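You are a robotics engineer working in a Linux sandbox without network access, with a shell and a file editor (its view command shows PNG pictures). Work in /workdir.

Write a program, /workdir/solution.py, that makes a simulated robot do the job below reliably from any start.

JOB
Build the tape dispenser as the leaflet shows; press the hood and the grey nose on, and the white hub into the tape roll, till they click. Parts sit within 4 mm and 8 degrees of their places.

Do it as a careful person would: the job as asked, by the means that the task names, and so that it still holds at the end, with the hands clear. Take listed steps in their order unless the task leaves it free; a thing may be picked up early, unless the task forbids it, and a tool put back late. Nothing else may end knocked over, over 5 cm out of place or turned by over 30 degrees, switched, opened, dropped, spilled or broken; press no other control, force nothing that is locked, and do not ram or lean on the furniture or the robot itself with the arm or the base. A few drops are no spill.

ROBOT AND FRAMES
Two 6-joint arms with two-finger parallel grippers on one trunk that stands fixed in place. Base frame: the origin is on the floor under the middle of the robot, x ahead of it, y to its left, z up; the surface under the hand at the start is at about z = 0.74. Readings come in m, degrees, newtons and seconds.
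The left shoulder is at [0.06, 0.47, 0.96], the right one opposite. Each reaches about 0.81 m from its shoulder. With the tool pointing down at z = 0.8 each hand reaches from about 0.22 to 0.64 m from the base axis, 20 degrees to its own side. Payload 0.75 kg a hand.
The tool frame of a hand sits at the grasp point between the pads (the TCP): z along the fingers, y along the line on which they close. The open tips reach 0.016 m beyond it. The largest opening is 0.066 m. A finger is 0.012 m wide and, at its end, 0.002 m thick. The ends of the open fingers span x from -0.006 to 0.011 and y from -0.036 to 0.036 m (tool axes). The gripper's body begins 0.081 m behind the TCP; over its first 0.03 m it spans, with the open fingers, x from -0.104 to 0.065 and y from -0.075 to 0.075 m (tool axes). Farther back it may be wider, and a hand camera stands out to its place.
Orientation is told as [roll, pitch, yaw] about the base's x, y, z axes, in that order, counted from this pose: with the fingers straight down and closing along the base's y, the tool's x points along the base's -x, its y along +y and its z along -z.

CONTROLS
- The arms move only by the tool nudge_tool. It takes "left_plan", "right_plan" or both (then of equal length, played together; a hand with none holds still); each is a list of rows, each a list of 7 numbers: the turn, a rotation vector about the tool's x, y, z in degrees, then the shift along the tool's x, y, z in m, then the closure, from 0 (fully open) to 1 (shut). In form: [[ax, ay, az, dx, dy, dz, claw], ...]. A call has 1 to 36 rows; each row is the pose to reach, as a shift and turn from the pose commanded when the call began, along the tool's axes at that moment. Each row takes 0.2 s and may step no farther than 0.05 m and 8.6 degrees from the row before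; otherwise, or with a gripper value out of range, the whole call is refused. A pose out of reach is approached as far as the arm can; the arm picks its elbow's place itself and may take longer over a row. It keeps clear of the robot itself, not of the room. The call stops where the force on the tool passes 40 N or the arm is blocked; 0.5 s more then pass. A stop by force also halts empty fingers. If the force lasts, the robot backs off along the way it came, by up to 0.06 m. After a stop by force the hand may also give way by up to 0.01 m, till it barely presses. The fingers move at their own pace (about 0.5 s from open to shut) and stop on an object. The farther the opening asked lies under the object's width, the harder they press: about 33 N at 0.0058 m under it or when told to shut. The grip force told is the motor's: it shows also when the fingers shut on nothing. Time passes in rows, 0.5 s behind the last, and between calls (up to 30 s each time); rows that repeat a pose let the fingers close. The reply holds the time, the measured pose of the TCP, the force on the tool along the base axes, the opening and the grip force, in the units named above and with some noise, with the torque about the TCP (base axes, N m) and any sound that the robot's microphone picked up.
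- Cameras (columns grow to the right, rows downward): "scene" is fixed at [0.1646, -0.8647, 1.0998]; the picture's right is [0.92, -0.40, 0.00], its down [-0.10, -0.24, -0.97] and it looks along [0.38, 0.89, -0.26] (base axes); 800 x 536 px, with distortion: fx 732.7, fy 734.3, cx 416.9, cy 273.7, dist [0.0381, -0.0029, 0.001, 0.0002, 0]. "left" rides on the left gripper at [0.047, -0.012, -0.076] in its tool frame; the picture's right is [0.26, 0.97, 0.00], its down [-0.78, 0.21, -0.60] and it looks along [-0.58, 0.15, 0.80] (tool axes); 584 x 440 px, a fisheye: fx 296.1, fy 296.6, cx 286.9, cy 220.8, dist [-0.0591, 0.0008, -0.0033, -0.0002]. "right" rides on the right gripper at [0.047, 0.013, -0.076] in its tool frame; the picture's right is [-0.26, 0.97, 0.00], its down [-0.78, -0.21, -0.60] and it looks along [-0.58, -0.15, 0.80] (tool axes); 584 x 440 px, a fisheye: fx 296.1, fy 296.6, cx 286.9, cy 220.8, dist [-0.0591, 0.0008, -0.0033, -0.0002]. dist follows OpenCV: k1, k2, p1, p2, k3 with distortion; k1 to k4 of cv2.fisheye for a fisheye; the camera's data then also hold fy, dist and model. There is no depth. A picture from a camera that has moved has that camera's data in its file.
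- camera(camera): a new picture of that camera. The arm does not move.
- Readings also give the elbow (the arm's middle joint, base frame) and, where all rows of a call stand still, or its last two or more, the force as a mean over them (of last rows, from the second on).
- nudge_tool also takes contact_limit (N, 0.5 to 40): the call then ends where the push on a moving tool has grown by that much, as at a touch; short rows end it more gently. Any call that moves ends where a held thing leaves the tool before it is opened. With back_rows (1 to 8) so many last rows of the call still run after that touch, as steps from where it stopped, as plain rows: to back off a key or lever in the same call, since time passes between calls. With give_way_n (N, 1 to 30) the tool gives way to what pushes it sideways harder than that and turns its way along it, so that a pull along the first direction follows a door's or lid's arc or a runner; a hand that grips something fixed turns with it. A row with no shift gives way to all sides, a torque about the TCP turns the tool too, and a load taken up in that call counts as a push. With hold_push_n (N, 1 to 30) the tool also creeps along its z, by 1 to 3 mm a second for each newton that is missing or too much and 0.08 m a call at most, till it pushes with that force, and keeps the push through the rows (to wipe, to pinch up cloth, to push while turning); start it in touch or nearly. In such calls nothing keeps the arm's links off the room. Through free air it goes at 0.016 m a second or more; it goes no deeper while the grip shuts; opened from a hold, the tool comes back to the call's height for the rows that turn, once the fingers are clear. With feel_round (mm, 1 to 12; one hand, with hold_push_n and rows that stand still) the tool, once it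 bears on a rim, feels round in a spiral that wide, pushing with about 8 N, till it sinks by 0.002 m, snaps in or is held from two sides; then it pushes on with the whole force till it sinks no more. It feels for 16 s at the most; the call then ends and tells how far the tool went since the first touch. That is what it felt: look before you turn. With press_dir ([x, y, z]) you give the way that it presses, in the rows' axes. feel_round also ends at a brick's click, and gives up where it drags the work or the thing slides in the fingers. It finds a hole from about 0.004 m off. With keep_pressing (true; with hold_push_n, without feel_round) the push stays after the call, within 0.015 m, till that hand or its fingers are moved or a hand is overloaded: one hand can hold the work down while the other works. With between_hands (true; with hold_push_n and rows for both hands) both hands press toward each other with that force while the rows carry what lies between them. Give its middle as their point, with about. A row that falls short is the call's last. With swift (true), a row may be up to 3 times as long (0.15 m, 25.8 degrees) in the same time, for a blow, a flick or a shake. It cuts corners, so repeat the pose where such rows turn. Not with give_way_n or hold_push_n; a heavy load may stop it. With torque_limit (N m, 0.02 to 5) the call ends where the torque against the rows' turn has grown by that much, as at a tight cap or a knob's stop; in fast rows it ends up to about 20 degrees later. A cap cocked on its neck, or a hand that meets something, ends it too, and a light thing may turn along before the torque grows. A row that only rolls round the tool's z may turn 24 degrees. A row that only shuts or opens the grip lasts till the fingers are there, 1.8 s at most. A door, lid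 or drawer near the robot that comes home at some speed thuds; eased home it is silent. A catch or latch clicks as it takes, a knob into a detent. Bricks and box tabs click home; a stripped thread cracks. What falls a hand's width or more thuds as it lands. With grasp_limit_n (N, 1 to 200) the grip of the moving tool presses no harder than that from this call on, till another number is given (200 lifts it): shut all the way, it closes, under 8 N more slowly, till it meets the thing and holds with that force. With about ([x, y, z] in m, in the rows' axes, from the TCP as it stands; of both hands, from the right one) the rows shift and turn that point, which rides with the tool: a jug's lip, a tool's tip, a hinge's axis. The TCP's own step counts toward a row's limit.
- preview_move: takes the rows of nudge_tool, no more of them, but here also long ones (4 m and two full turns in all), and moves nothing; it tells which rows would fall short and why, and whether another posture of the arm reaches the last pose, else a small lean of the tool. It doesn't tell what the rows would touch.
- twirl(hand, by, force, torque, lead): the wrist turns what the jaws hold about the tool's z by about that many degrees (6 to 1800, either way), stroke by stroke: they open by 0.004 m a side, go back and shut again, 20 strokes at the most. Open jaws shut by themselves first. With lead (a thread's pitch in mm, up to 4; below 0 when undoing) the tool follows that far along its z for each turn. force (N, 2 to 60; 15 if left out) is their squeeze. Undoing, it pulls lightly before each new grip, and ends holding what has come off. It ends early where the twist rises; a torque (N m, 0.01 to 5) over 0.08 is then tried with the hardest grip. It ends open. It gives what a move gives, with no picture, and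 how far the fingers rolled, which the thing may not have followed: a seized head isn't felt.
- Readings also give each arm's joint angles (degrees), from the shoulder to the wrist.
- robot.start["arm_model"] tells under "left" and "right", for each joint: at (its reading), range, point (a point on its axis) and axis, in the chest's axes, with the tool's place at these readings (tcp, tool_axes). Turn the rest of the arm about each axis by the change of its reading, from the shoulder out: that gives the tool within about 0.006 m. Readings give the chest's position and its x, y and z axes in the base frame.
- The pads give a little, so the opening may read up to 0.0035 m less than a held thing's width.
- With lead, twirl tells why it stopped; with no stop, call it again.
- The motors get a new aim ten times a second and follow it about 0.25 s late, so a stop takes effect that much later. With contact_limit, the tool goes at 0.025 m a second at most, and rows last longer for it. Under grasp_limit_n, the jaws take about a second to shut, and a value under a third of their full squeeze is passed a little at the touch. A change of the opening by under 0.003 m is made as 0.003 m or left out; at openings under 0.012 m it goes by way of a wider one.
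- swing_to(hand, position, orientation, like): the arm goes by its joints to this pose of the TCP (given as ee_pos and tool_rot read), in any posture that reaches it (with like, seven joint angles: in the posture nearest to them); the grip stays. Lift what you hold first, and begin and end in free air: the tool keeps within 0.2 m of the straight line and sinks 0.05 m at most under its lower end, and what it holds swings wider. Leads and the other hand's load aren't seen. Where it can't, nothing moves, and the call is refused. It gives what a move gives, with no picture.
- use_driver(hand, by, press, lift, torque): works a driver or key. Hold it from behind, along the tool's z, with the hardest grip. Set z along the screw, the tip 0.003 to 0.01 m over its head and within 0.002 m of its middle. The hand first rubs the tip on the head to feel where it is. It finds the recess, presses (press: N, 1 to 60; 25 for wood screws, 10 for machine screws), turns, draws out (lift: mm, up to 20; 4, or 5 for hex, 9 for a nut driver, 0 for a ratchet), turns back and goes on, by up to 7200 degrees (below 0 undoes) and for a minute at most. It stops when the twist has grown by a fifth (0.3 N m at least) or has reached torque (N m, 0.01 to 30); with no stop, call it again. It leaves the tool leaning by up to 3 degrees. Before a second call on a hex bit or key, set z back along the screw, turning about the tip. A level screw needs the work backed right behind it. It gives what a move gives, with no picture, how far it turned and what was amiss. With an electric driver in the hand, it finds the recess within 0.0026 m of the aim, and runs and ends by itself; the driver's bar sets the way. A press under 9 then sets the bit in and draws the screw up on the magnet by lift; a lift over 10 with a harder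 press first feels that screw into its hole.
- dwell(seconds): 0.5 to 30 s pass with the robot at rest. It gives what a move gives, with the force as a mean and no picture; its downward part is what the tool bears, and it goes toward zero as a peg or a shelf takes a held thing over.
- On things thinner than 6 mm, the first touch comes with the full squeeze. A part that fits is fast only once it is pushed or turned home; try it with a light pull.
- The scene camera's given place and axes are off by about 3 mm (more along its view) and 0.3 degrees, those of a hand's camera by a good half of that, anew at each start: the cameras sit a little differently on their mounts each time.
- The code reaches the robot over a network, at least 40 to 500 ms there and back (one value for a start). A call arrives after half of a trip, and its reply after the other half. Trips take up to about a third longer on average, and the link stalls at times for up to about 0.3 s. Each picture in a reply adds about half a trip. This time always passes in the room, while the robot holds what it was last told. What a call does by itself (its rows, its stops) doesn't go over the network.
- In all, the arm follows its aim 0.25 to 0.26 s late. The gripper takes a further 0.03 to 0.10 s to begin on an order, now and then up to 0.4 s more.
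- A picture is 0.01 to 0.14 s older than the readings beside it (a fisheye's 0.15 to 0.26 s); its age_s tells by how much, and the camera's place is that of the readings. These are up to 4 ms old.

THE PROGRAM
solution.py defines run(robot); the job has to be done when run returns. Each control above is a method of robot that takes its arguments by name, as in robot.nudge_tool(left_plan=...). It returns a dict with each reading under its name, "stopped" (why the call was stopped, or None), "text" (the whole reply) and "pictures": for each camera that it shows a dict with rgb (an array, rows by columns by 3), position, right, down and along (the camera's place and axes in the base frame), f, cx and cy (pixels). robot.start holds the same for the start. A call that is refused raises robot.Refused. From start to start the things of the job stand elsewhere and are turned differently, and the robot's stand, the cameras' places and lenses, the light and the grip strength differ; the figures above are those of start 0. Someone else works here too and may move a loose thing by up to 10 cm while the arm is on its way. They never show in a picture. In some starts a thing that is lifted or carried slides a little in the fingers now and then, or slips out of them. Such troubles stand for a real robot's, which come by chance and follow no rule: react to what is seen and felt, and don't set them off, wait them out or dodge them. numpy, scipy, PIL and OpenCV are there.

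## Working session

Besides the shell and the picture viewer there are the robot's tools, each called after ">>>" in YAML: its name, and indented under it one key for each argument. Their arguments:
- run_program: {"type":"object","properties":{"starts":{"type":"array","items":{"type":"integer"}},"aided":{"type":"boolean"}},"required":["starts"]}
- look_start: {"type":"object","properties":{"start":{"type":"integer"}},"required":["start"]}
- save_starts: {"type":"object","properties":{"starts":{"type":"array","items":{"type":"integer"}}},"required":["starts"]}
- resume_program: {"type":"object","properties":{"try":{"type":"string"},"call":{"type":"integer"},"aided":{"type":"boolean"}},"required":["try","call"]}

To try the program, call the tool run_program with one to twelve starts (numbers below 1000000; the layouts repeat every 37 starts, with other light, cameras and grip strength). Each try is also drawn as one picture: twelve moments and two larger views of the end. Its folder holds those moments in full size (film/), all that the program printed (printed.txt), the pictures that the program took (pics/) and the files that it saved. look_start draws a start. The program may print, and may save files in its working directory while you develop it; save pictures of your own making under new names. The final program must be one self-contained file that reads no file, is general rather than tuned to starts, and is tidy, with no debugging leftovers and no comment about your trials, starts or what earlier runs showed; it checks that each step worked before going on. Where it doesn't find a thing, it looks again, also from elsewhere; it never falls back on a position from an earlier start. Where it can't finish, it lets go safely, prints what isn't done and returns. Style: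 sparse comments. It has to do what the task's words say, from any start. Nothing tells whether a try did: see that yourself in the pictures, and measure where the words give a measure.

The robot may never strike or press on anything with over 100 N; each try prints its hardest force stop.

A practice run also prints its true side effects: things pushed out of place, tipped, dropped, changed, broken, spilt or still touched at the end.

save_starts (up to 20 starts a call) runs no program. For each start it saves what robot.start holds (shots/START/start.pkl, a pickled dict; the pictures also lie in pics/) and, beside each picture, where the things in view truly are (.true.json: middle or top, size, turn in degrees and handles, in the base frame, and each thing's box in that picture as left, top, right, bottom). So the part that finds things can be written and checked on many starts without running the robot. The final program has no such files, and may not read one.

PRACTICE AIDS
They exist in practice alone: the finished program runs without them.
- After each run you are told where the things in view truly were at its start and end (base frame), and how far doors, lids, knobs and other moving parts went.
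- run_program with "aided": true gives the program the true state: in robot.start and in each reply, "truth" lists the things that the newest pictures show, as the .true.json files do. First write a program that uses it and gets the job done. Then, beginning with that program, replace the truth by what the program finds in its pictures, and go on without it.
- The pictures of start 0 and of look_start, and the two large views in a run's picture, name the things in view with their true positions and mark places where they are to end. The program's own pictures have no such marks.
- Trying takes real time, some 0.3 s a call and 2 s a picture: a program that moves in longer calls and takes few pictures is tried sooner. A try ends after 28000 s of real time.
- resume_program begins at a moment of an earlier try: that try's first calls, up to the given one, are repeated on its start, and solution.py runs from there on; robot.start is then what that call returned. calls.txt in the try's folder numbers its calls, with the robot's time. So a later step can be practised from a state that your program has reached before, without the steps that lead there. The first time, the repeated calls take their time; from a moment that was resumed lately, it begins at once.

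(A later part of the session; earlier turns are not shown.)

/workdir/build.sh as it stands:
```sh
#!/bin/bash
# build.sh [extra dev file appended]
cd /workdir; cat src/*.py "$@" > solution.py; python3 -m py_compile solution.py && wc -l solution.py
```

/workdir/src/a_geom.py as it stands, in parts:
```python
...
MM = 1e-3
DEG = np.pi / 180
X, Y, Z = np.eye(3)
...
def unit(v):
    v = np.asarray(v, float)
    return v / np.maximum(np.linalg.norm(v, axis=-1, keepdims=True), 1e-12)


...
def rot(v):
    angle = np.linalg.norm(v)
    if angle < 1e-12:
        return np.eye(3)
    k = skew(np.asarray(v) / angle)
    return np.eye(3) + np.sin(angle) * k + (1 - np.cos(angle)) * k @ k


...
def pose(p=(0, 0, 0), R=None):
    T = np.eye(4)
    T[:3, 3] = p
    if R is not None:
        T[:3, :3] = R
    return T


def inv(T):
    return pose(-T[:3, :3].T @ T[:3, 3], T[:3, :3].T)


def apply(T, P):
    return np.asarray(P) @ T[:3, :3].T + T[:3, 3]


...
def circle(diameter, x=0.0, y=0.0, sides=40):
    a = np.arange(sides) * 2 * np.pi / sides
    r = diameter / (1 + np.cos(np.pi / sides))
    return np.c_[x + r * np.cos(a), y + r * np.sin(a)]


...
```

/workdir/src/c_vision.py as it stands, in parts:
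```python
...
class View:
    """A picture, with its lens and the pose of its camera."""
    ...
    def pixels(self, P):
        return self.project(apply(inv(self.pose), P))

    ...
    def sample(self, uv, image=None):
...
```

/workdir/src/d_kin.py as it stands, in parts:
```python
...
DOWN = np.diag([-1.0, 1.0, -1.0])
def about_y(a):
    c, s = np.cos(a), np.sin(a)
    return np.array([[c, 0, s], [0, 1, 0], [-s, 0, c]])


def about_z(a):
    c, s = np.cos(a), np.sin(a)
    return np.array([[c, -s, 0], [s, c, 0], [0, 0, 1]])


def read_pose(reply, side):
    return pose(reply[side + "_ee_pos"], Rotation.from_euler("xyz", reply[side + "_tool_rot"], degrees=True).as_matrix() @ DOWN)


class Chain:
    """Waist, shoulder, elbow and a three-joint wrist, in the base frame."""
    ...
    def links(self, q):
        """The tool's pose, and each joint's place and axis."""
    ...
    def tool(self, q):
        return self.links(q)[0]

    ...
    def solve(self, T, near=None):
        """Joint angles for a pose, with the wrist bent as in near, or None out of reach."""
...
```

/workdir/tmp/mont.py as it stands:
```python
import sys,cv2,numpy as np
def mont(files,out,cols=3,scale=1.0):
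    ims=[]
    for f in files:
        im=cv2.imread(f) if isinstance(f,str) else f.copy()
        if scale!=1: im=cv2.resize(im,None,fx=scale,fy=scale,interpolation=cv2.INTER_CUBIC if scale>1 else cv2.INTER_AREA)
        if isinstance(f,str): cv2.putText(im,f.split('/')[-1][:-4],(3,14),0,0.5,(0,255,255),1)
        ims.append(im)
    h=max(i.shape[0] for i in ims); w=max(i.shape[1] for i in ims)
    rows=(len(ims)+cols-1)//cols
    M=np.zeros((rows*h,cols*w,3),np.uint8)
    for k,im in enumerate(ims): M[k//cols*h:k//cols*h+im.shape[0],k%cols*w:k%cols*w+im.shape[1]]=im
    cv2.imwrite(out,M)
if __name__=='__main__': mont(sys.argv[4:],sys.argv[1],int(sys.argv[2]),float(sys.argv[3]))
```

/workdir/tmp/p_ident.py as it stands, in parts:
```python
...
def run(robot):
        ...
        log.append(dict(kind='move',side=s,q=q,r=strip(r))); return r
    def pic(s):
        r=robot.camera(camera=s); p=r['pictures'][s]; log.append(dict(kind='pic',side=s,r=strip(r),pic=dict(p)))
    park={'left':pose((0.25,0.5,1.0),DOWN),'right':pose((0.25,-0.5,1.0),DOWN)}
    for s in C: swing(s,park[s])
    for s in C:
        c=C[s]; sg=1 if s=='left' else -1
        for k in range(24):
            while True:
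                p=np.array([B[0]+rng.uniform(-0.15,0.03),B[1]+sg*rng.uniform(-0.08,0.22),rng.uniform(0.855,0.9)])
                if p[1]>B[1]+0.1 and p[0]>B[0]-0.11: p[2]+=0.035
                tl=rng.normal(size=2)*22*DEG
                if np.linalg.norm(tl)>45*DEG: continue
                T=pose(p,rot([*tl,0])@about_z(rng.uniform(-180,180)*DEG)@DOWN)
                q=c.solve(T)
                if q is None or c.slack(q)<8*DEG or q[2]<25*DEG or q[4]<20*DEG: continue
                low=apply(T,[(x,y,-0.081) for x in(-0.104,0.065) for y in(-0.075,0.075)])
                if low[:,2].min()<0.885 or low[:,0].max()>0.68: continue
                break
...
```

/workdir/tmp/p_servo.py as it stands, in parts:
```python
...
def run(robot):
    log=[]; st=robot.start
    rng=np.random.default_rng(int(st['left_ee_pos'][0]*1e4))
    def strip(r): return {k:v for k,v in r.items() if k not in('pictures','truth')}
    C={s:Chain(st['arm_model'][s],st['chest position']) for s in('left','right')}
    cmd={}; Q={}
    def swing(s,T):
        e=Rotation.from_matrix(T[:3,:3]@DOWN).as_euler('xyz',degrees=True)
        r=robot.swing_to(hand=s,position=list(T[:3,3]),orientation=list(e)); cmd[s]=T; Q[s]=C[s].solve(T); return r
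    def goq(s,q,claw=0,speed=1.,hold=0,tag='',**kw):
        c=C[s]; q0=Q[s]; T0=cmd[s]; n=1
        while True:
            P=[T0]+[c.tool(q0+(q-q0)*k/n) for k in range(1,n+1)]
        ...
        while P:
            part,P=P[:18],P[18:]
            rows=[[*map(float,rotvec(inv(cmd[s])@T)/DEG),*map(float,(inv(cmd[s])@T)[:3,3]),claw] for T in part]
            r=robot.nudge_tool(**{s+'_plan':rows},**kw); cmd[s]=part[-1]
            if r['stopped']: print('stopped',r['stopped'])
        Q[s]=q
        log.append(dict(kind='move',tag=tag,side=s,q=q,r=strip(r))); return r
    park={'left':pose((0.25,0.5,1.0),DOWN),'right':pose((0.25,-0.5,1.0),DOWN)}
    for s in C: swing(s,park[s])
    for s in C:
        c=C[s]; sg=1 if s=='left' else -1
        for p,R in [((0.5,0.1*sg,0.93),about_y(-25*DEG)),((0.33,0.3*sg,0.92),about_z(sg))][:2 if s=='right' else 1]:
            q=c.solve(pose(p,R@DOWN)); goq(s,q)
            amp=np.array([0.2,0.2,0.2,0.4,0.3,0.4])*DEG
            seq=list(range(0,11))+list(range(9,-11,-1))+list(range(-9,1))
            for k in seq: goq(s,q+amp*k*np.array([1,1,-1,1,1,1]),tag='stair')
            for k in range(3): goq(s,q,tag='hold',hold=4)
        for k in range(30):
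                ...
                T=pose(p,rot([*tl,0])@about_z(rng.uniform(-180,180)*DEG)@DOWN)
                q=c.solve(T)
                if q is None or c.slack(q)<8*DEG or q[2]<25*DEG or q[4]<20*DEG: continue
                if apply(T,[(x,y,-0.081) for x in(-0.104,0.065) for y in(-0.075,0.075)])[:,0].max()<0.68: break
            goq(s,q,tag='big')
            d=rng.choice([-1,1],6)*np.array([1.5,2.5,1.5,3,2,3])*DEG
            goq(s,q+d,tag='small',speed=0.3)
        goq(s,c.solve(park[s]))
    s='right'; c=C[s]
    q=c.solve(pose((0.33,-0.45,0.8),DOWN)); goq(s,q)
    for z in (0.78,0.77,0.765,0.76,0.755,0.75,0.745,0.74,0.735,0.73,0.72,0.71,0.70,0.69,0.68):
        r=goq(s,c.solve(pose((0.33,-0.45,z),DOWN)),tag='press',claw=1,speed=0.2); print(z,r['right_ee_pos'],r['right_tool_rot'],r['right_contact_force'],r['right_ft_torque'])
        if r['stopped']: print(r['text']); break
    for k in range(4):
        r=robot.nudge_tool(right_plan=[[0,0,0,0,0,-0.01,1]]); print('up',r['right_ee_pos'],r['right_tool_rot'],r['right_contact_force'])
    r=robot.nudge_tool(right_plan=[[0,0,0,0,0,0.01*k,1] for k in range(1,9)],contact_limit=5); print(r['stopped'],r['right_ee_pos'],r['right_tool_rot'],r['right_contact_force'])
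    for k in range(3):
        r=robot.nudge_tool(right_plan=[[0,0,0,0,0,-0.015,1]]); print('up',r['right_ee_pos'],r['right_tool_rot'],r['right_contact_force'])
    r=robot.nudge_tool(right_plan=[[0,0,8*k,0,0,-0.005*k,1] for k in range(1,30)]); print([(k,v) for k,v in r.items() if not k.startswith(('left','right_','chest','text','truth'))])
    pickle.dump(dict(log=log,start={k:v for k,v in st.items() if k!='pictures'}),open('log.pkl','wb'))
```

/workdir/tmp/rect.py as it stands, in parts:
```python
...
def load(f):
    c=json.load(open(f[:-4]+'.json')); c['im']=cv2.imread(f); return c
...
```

```bash
cd /workdir/tmp; cat > t.py <<'E'
from dev import *
import matplotlib
E
python3 t.py 2>&1 | tail -1; cat > t.py <<'E'
from dev import *
def plot(series,w=420,h=260,title=''):
    im=np.full((h,w,3),255,np.uint8)
    xs=np.concatenate([s[0] for s in series]); ys=np.concatenate([s[1] for s in series])
    x0,x1,y0,y1=xs.min(),xs.max(),ys.min(),ys.max()
    f=lambda x,y:(int(20+(x-x0)/(x1-x0+1e-9)*(w-30)),int(h-15-(y-y0)/(y1-y0+1e-9)*(h-40)))
    if y0<0<y1: cv2.line(im,f(x0,0),f(x1,0),(200,200,200))
    for s,col in zip(series,[(255,0,0),(0,0,255),(0,150,0),(200,0,200),(0,150,200),(0,0,0)]*3):
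        P=[f(*p) for p in zip(s[0],s[1])]
        for p in P: cv2.circle(im,p,2,col,-1)
        if len(s)>2: cv2.polylines(im,[np.array(P)],False,col)
    cv2.putText(im,f'{title} x[{x0:.2f},{x1:.2f}] y[{y0:.2f},{y1:.2f}]',(3,14),0,0.45,(0,0,0)); return im
if __name__=='__main__':
  ims=[]
  D=pickle.load(open(f'../runs/006_start4/log.pkl','rb')); st=D['start']
  C={s:Chain(st['arm_model'][s],st['chest position']) for s in('left','right')}
  L=[e for e in D['log'] if e['tag']=='stair']
  for j in range(6):
    S=[]
    for b in range(3):
        l=L[b*41:b*41+41]; c=C[l[0]['side']]
        Q=np.array([e['q'] for e in l]); M=np.array([c.solve(read_pose(e['r'],e['side']),e['q']) for e in l])
        S.append(((Q[:,j]-Q[0,j])/DEG,(Q-M)[:,j]/DEG,1))
    ims.append(plot(S,title=f'j{j} e vs cmd'))
  R={j:[] for j in range(6)}
  for run in(4,17):
    D=pickle.load(open(f'../runs/006_start{run}/log.pkl','rb'))
    for s,c in C.items():
        l=[e for e in D['log'] if e['side']==s]
        Q=np.array([e['q'] for e in l]); M=np.array([c.solve(read_pose(e['r'],s),e['q']) for e in l]); tag=np.array([e['tag'] for e in l])[1:]
        E=(Q-M)[1:]/DEG; dM=np.diff(Q,axis=0)/DEG; M=M[1:]; out=''
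        for j in range(6):
            k=(np.abs(dM[:,j])>1.4)&(tag=='small')
            tz=np.array([c.tool(m)[:3,2] for m in M]); ax=np.array([c.links(m)[2][j] for m in M])
            G=[(np.cross(tz,-Z)*ax).sum(1)]
            if j in(1,2): G.append(np.sin(M[:,1]+M[:,2]))
            if j==1: G.append(np.sin(M[:,1]+c.crook))
            if j in(0,5): G=[]
            A=np.c_[np.sign(dM[:,j]),np.ones(len(M)),*G][k]
            x=np.linalg.lstsq(A,E[k,j],rcond=None)[0]; out+=f' j{j}{x} sd {np.std(A@x-E[k,j]):.2f}'
            if j in(1,2):
              k=(np.abs(dM[:,j])>1.4)&(tag!='stair')&(tag!='press')
              arm=np.array([np.hypot(*(c.links(m)[1][3]-c.links(m)[1][j])[:2]) for m in M])
              R[j]+=[(arm[k&(dM[:,j]>0)],E[k&(dM[:,j]>0),j]),(arm[k&(dM[:,j]<0)],E[k&(dM[:,j]<0),j])]
        print(run,s[0],out)
  for j in(1,2): ims.append(plot([tuple(np.concatenate(z) for z in zip(*R[j][k::2])) for k in(0,1)],title=f'j{j} vs reach'))
  mont(ims,'a.png',4)
E
python3 t.py | sed 's/  */ /g'; sed -n '/^def plot/,/return im/p' t.py >> dev.py
```

```text
ModuleNotFoundError: No module named 'matplotlib'
4 l j0[0.19 0.01] sd 0.08 j1[ 1.11 -0.69 -0.12 -0.02 -1.01] sd 0.16 j2[ 0.4 -0.39 -0.23 -0.01] sd 0.27 j3[ 0.24 -0.03 -0.41] sd 0.14 j4[0.33 0.1 0.04] sd 0.21 j5[0.19 0.02] sd 0.20
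4 r j0[ 0.19 -0.05] sd 0.11 j1[ 1. -0.54 -0.17 0.06 -1.4 ] sd 0.22 j2[ 0.41 -0.56 0.06 0.3 ] sd 0.21 j3[ 0.23 0.08 -0.43] sd 0.19 j4[ 0.29 -0.04 -0.38] sd 0.24 j5[ 0.2 -0.06] sd 0.25
17 l j0[ 0.17 -0.01] sd 0.12 j1[ 1.14 -1.77 0.33 1.31 -1.16] sd 0.16 j2[ 0.42 0.65 -0.62 -1.2 ] sd 0.20 j3[ 0.19 0.05 -0.34] sd 0.17 j4[0.25 0.07 0.18] sd 0.15 j5[ 0.21 -0.05] sd 0.24
17 r j0[ 0.13 -0.05] sd 0.09 j1[ 1.22 -0.73 -0.11 0.45 -1.66] sd 0.16 j2[ 0.4 -0.33 -0.06 0.08] sd 0.26 j3[ 0.21 -0. -0.65] sd 0.14 j4[ 0.27 0. -0.05] sd 0.21 j5[ 0.29 -0.06] sd 0.15
```

View /workdir/tmp/a.png

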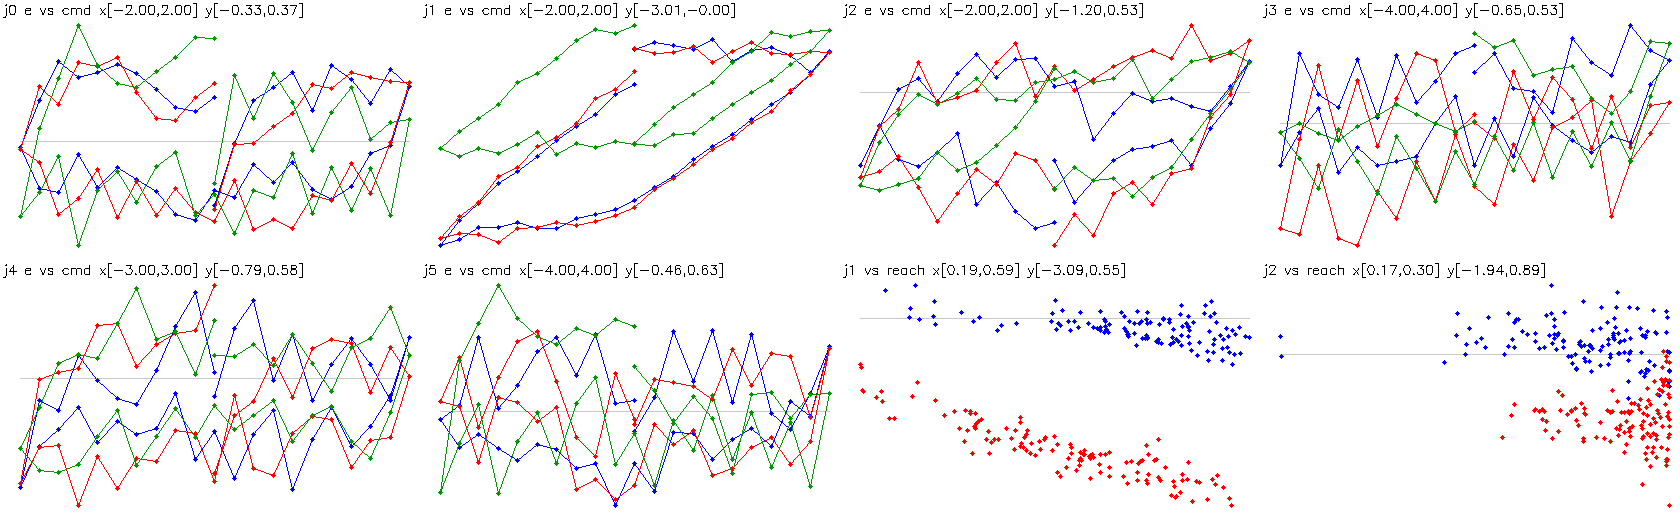

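```bash
cd /workdir
cat > tmp/p_servo2.py <<'E'
exec(open('/dev/null').read())
E
python3 - <<'E'
s=open('/workdir/tmp/p_servo.py').read()
a=s.index("    for s in C:\n        c=C[s]; sg"); b=s.index("    pickle.dump")
s=s[:a]+'''    s='right'; c=C[s]
    q=c.solve(pose((0.5,-0.1,0.93),about_y(-25*DEG)@DOWN)); goq(s,q-np.array([2,4,-2,2,2,2])*DEG); goq(s,q,speed=0.2)
    one=np.array([1,1,-1,1,1,1])
    for k in range(12): goq(s,q,tag='still')
    for k in range(60): q=q+one*np.array([0.04,0.04,0.04,0.08,0.08,0.08])*DEG; goq(s,q,tag='fine')
    for k in range(12): goq(s,q,tag='still2')
    for k in range(40): q=q+np.array([0,0,0,0,0.08,0])*DEG; goq(s,q,tag='wrist')
    for k in range(40): q=q+np.array([0.04,0,0,0,0,0])*DEG; goq(s,q,tag='waist')
'''+s[b:]
open('/workdir/tmp/p_servo2.py','w').write(s)
E
./build.sh tmp/p_servo2.py
```

```text
561 solution.py
```

>>> run_program:
  starts: [4]
  aided: true

```text
start 4: the program ran to its end; ended at 145 s after 168 calls; force stops 0; side effects: none; picture: runs/007_start4/film.png
truly, at the start (base frame, m): side plate middle [0.436, 0.3, 0.792], turned -90.0 degrees; iron weight middle [0.53, 0.199, 0.767], turned 50.0 degrees; side plate middle [0.484, 0.3, 0.792], turned -90.0 degrees; iron weight middle [0.536, -0.015, 0.767], turned 29.0 degrees; guide roller middle [0.33, 0.014, 0.76], turned -90.0 degrees; tape hub middle [0.335, 0.15, 0.778], turned -90.0 degrees; weight hood middle [0.37, -0.102, 0.77], turned -107.0 degrees; grey tape nose middle [0.446, -0.277, 0.748], turned 119.0 degrees; new tape roll middle [0.335, 0.29, 0.779], turned -90.0 degrees; dispenser base middle [0.45, 0.08, 0.76], turned -90.0 degrees; dispenser work board middle [0.41, 0.08, 0.758], turned -90.0 degrees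; tape dispenser leaflet middle [0.734, 0.133, 0.873], turned -92.0 degrees
truly, at the end (base frame, m): side plate middle [0.436, 0.3, 0.792], turned -90.0 degrees; iron weight middle [0.53, 0.199, 0.767], turned 50.0 degrees; side plate middle [0.484, 0.3, 0.792], turned -90.0 degrees; iron weight middle [0.536, -0.015, 0.767], turned 29.0 degrees; guide roller middle [0.33, 0.014, 0.76], turned -90.0 degrees; tape hub middle [0.335, 0.15, 0.778], turned -90.0 degrees; weight hood middle [0.37, -0.102, 0.77], turned -107.0 degrees; grey tape nose middle [0.446, -0.277, 0.748], turned 119.0 degrees; new tape roll middle [0.335, 0.29, 0.779], turned -90.0 degrees; dispenser base middle [0.45, 0.08, 0.76], turned -90.0 degrees; dispenser work board middle [0.41, 0.08, 0.758], turned -90.0 degrees; tape dispenser leaflet middle [0.734, 0.133, 0.873], turned -92.0 degrees; black plastic sleeve middle [0.575, -0.417, 0.761], turned -90.0 degrees; black plastic sleeve middle [0.625, -0.399, 0.761], turned -90.0 degrees
```

```bash
cd /workdir/tmp; cat > t.py <<'E'
from dev import *
ims=[]
D=pickle.load(open(sorted(glob.glob('../runs/*_start4'))[-1]+'/log.pkl','rb')); st=D['start']
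c=Chain(st['arm_model']['right'],st['chest position'])
l=[e for e in D['log'] if e['tag']]
Q=np.array([e['q'] for e in l]); M=np.array([c.solve(read_pose(e['r'],e['side']),e['q']) for e in l]); n=np.arange(len(l))
for j in range(6): ims.append(plot([(n,(Q[:,j]-Q[0,j])/DEG,1),(n,(M[:,j]-Q[0,j])/DEG,1)],w=560,title=f'j{j}'))
P=np.array([e['r']['right_ee_pos'] for e in l]); Pc=np.array([c.tool(q)[:3,3] for q in Q])
for j in range(3): ims.append(plot([(n,(Pc[:,j]-Pc[0,j])*1e3,1),(n,(P[:,j]-Pc[0,j])*1e3,1)],w=560,title='xyz'[j]))
mont(ims,'a.png',3)
E
python3 t.py
```

```text
(no output)
```

View /workdir/tmp/a.png

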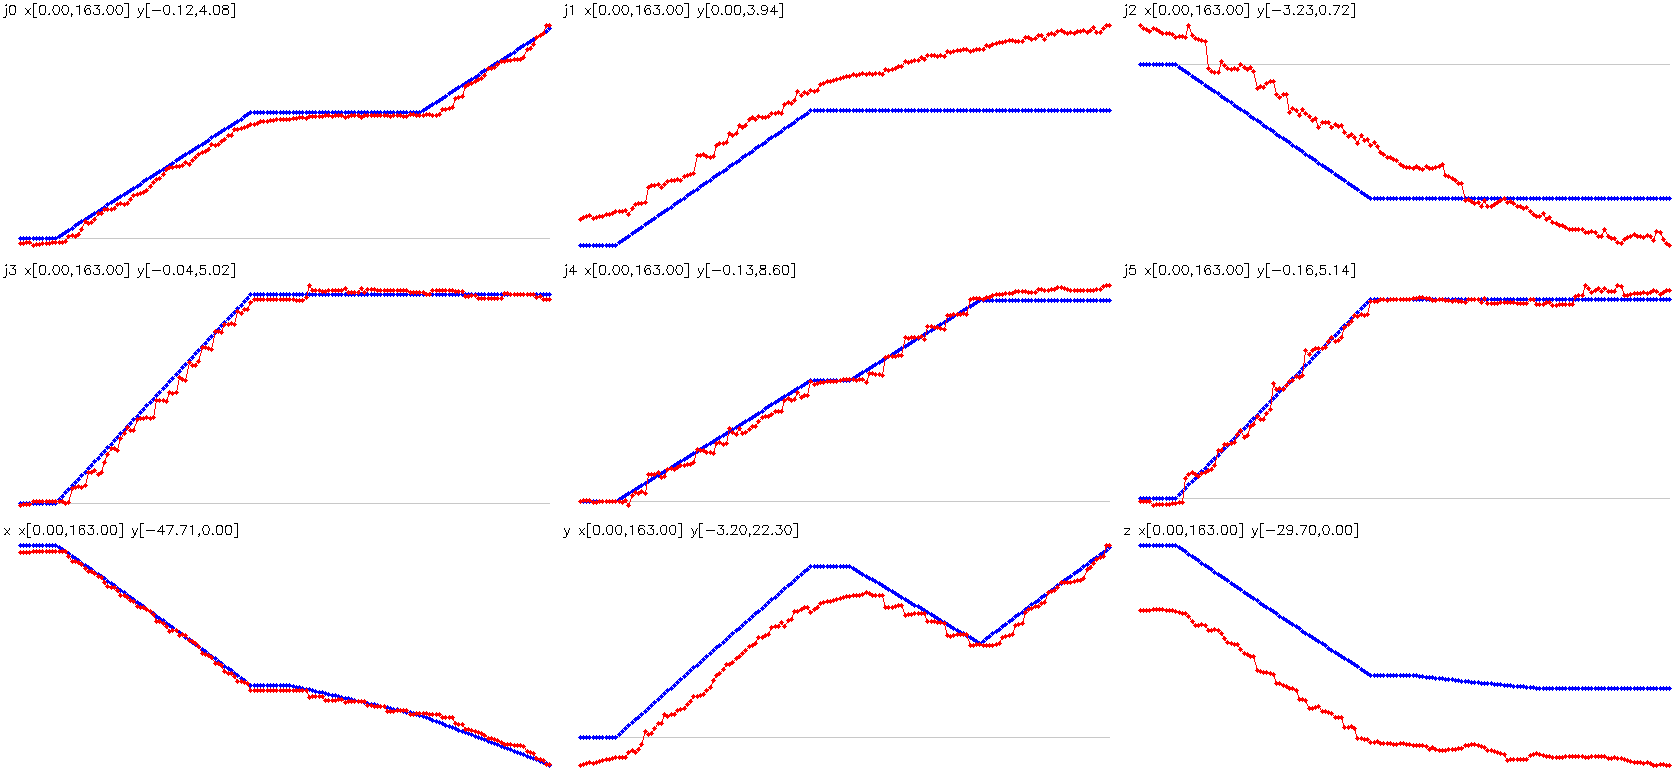

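```bash
cd /workdir/tmp; cat > t.py <<'E'
from dev import *
ims=[]
for s in('left','right'):
  acc={}
  for run in(4,9,17,23):
    D=pickle.load(open(f'../runs/005_start{run}/log.pkl','rb')); log=D['log']
    idx=[k for k,e in enumerate(log) if e['kind']=='pic' and e['side']==s][-6:]
    print(s,run,[log[k-1]['r'][s+'_finger_gap'] for k in idx], np.round(inv(read_pose(log[idx[0]-1]['r'],s))@View(log[idx[0]]['pic']).told,4)[:3,3]*1e3)
    if run==17:
      for k in (idx[1],idx[4]):
        im=(255*(log[k]['pic']['rgb'][...,::-1]/255.)**0.5).astype(np.uint8); im=cv2.resize(im[90:],None,fx=1.5,fy=1.5,interpolation=cv2.INTER_CUBIC); ims.append(im)
mont(ims,'a.png',2)
im=cv2.imread('../shots/7/pics/000_scene.png'); im2=cv2.imread('../shots/1/pics/000_scene.png'); im3=cv2.imread('../shots/2/pics/000_scene.png')
g=lambda i:cv2.resize((255*(i/255.)**0.5).astype(np.uint8),None,fx=2.4,fy=2.4,interpolation=cv2.INTER_CUBIC)
mont([g(im[0:210,380:600]),g(im2[0:210,270:490]),g(im3[50:260,350:570])],'b.png',3)
E
python3 t.py
```

```text
left 4 [0.05, 0.033, 0.017, 0.0061, 0.0, 0.0655] [ 46.4 -12.2 -75.4]
left 9 [0.0501, 0.033, 0.017, 0.006, 0.0, 0.0658] [ 47.  -12.  -75.2]
left 17 [0.05, 0.0328, 0.0168, 0.006, 0.0, 0.066] [ 46.6 -12.6 -75.4]
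left 23 [0.0499, 0.033, 0.017, 0.0061, 0.0, 0.0658] [ 47.3 -12.9 -75.5]
right 4 [0.05, 0.033, 0.017, 0.0061, 0.0, 0.0657] [ 46.2  12.6 -75.7]
right 9 [0.0501, 0.033, 0.017, 0.006, 0.0, 0.0657] [ 47.4  11.9 -76. ]
right 17 [0.05, 0.0328, 0.0168, 0.006, 0.0, 0.0656] [ 47.3  13.1 -76. ]
right 23 [0.0499, 0.033, 0.017, 0.0061, 0.0, 0.0658] [ 47.   12.5 -76.2]
```

View /workdir/tmp/a.png

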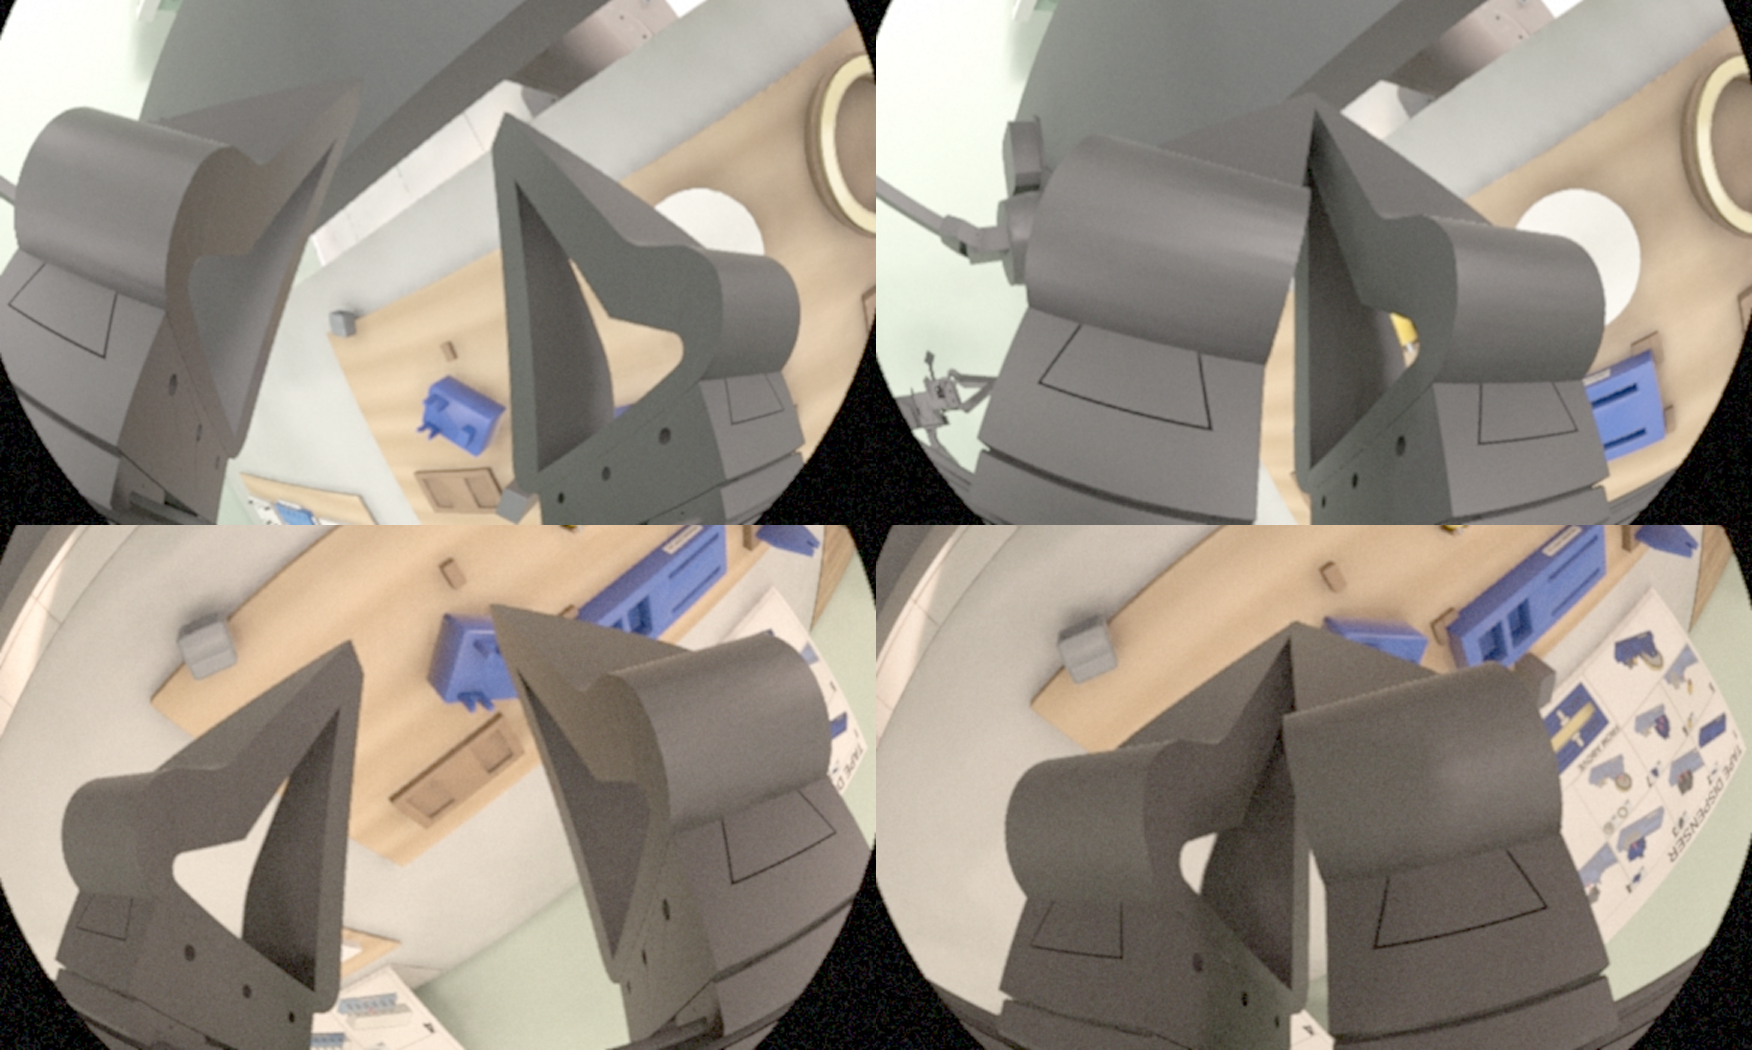

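View /workdir/tmp/b.png

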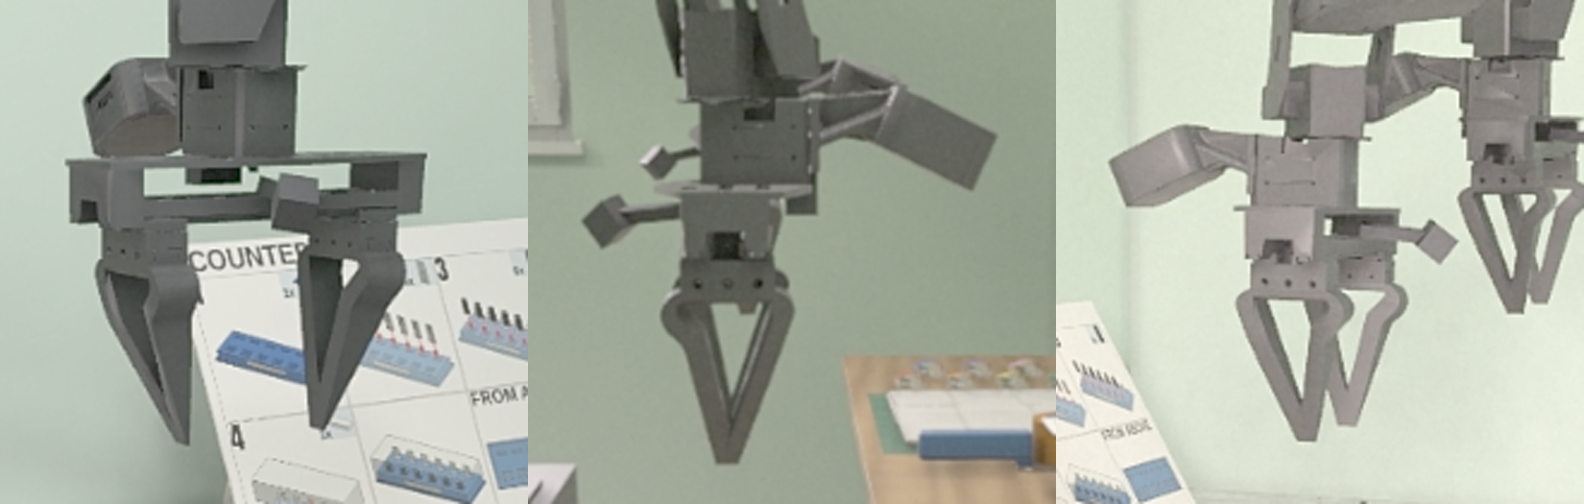

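```bash
cd /workdir; python3 - <<'E'
s=open('/workdir/tmp/p_servo.py').read()
a=s.index("    for s in C:\n        c=C[s]; sg"); b=s.index("    pickle.dump")
s=s[:a]+'''    def pic(s):
        r=robot.camera(camera=s); log.append(dict(kind='pic',side=s,pic=dict(r['pictures'][s])))
    # left camera looks along -y at the right hand
    cam=inv(read_pose(st,'left'))@View(st['pictures']['left']).told
    for dist in (0.17,):
      eye=np.array([0.36,-0.05+dist,1.0]); tgt=np.array([0.36,-0.05,1.0])
      z=unit(tgt-eye)@rot(X*-25*DEG).T; y=unit(Z-z*z[2]); best=None
      for sg in(1,-1):
        Tc=pose(eye,np.array([np.cross(sg*y,z),sg*y,z]).T); T=Tc@inv(cam); q=C['left'].solve(T); print(sg,q if q is None else q/DEG,T[:3,3])
      z=unit(tgt-eye)@rot(X*25*DEG).T; y=unit(Z-z*z[2])
      Tc=pose(eye,np.array([np.cross(y,z),y,z]).T); T=Tc@inv(cam); q=C['left'].solve(T); print(q/DEG,T[:3,3])
      goq('left',q)
      for yaw in (0,90,180,-90):
        q=C['right'].solve(pose((0.36,-0.09,0.93),about_z(yaw*DEG)@DOWN))
        for cl in (0,1):
          goq('right',q,claw=cl,hold=4); pic('left'); pic('right')
'''+s[b:]
open('/workdir/tmp/p_grip.py','w').write(s)
E
./build.sh tmp/p_grip.py; cd tmp; python3 -c "
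from dev import *
st=pickle.load(open('../shots/4/start.pkl','rb'))
cam=inv(read_pose(st,'left'))@View(st['pictures']['left']).told
c=Chain(st['arm_model']['left'],st['chest position'])
eye=np.array([0.36,0.12,1.0])
z=-Y@rot(X*25*DEG).T; y=unit(Z-z*z[2]); print(z)
Tc=pose(eye,np.array([np.cross(y,z),y,z]).T); T=Tc@inv(cam); print(c.solve(T)/DEG,T)
"
```

```text
569 solution.py
[ 0.   -0.91 -0.42]
[-47.95  20.68  86.23 -23.27  53.65  67.6 ] [[ 0.26  0.97 -0.    0.36]
 [ 0.85 -0.23 -0.47  0.04]
 [-0.46  0.12 -0.88  0.96]
 [ 0.    0.    0.    1.  ]]
```

>>> run_program:
  starts: [4]
  aided: true

```text
start 4: the program ran to its end; ended at 42 s after 30 calls; force stops 0; side effects: none; picture: runs/008_start4/film.png
truly, at the start (base frame, m): side plate middle [0.436, 0.3, 0.792], turned -90.0 degrees; iron weight middle [0.53, 0.199, 0.767], turned 50.0 degrees; side plate middle [0.484, 0.3, 0.792], turned -90.0 degrees; iron weight middle [0.536, -0.015, 0.767], turned 29.0 degrees; guide roller middle [0.33, 0.014, 0.76], turned -90.0 degrees; tape hub middle [0.335, 0.15, 0.778], turned -90.0 degrees; weight hood middle [0.37, -0.102, 0.77], turned -107.0 degrees; grey tape nose middle [0.446, -0.277, 0.748], turned 119.0 degrees; new tape roll middle [0.335, 0.29, 0.779], turned -90.0 degrees; dispenser base middle [0.45, 0.08, 0.76], turned -90.0 degrees; dispenser work board middle [0.41, 0.08, 0.758], turned -90.0 degrees; tape dispenser leaflet middle [0.734, 0.133, 0.873], turned -92.0 degrees
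truly, at the end (base frame, m): side plate middle [0.436, 0.3, 0.792], turned -90.0 degrees; iron weight middle [0.53, 0.199, 0.767], turned 50.0 degrees; side plate middle [0.484, 0.3, 0.792], turned -90.0 degrees; iron weight middle [0.536, -0.015, 0.767], turned 29.0 degrees; guide roller middle [0.33, 0.014, 0.76], turned -90.0 degrees; tape hub middle [0.335, 0.15, 0.778], turned -90.0 degrees; weight hood middle [0.37, -0.102, 0.77], turned -107.0 degrees; grey tape nose middle [0.446, -0.277, 0.748], turned 119.0 degrees; new tape roll middle [0.335, 0.29, 0.779], turned -90.0 degrees; dispenser base middle [0.45, 0.08, 0.76], turned -90.0 degrees; dispenser work board middle [0.41, 0.08, 0.758], turned -90.0 degrees; tape dispenser leaflet middle [0.734, 0.133, 0.873], turned -92.0 degrees; bright steel tab middle [0.575, -0.381, 0.764], turned -90.0 degrees; black plastic sleeve middle [0.575, -0.417, 0.761], turned -90.0 degrees; black plastic sleeve middle [0.625, -0.399, 0.761], turned -90.0 degrees
1 [ -38.35202256   14.29765738  108.77700754 -101.88533706   51.73710348
  137.97860436] [0.36042843 0.03662822 1.03183178]
-1 [ -48.056526     49.92006875   93.19097065 -158.67176902  119.47398204
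  -12.61909327] [0.35957157 0.04202509 1.04340542]
[-47.95251189  20.67668358  86.22842397 -23.2668552   53.65415305
  67.59722116] [0.36042843 0.04202509 0.95659458]
```

```bash
cd /workdir/tmp; cat > t.py <<'E'
from dev import *
D=pickle.load(open(sorted(glob.glob('../runs/*_start4'))[-1]+'/log.pkl','rb')); log=D['log']
ims=[]
for k,e in enumerate(log):
    if e['kind']=='pic' and e['side']=='left' and log[k-1]['r']['right_finger_gap']>0.03:
        v=View(e['pic']); T=read_pose(log[k-1]['r'],'right'); eye=apply(inv(T),v.pose[:3,3]); print(eye*1e3)
        ax=0 if abs(eye[1])>abs(eye[0]) else 1
        S=3; a=np.arange(-130,90,1/S) if ax==0 else np.arange(-110,110,1/S); b=np.arange(-190,30,1/S); A,B=np.meshgrid(a,b)
        P=np.zeros(A.shape+(3,)); P[...,ax]=A; P[...,2]=B
        im=v.sample(v.pixels(apply(T,P*MM)))[...,::-1]; im=np.ascontiguousarray((255*(im/255.)**0.5).astype(np.uint8))
        for t in range(-180,100,20):
            if a[0]<=t<a[-1]: x=int((t-a[0])*S); cv2.line(im,(x,0),(x,659),(0,0,255) if t==0 else (255,200,0),1); cv2.putText(im,str(t),(x+2,655),0,0.4,(0,0,200))
            if t<30: y=int((t-b[0])*S); cv2.line(im,(0,y),(659,y),(0,0,255) if t==0 else (255,200,0),1); cv2.putText(im,str(t),(2,y-2),0,0.4,(0,0,200))
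        ims.append(im)
mont(ims,'a.png',2)
E
python3 t.py
```

```text
[  0.77 214.65 -74.78]
[-212.54    1.81  -75.33]
[  -0.53 -212.01  -75.91]
[212.24   1.13 -77.52]
```

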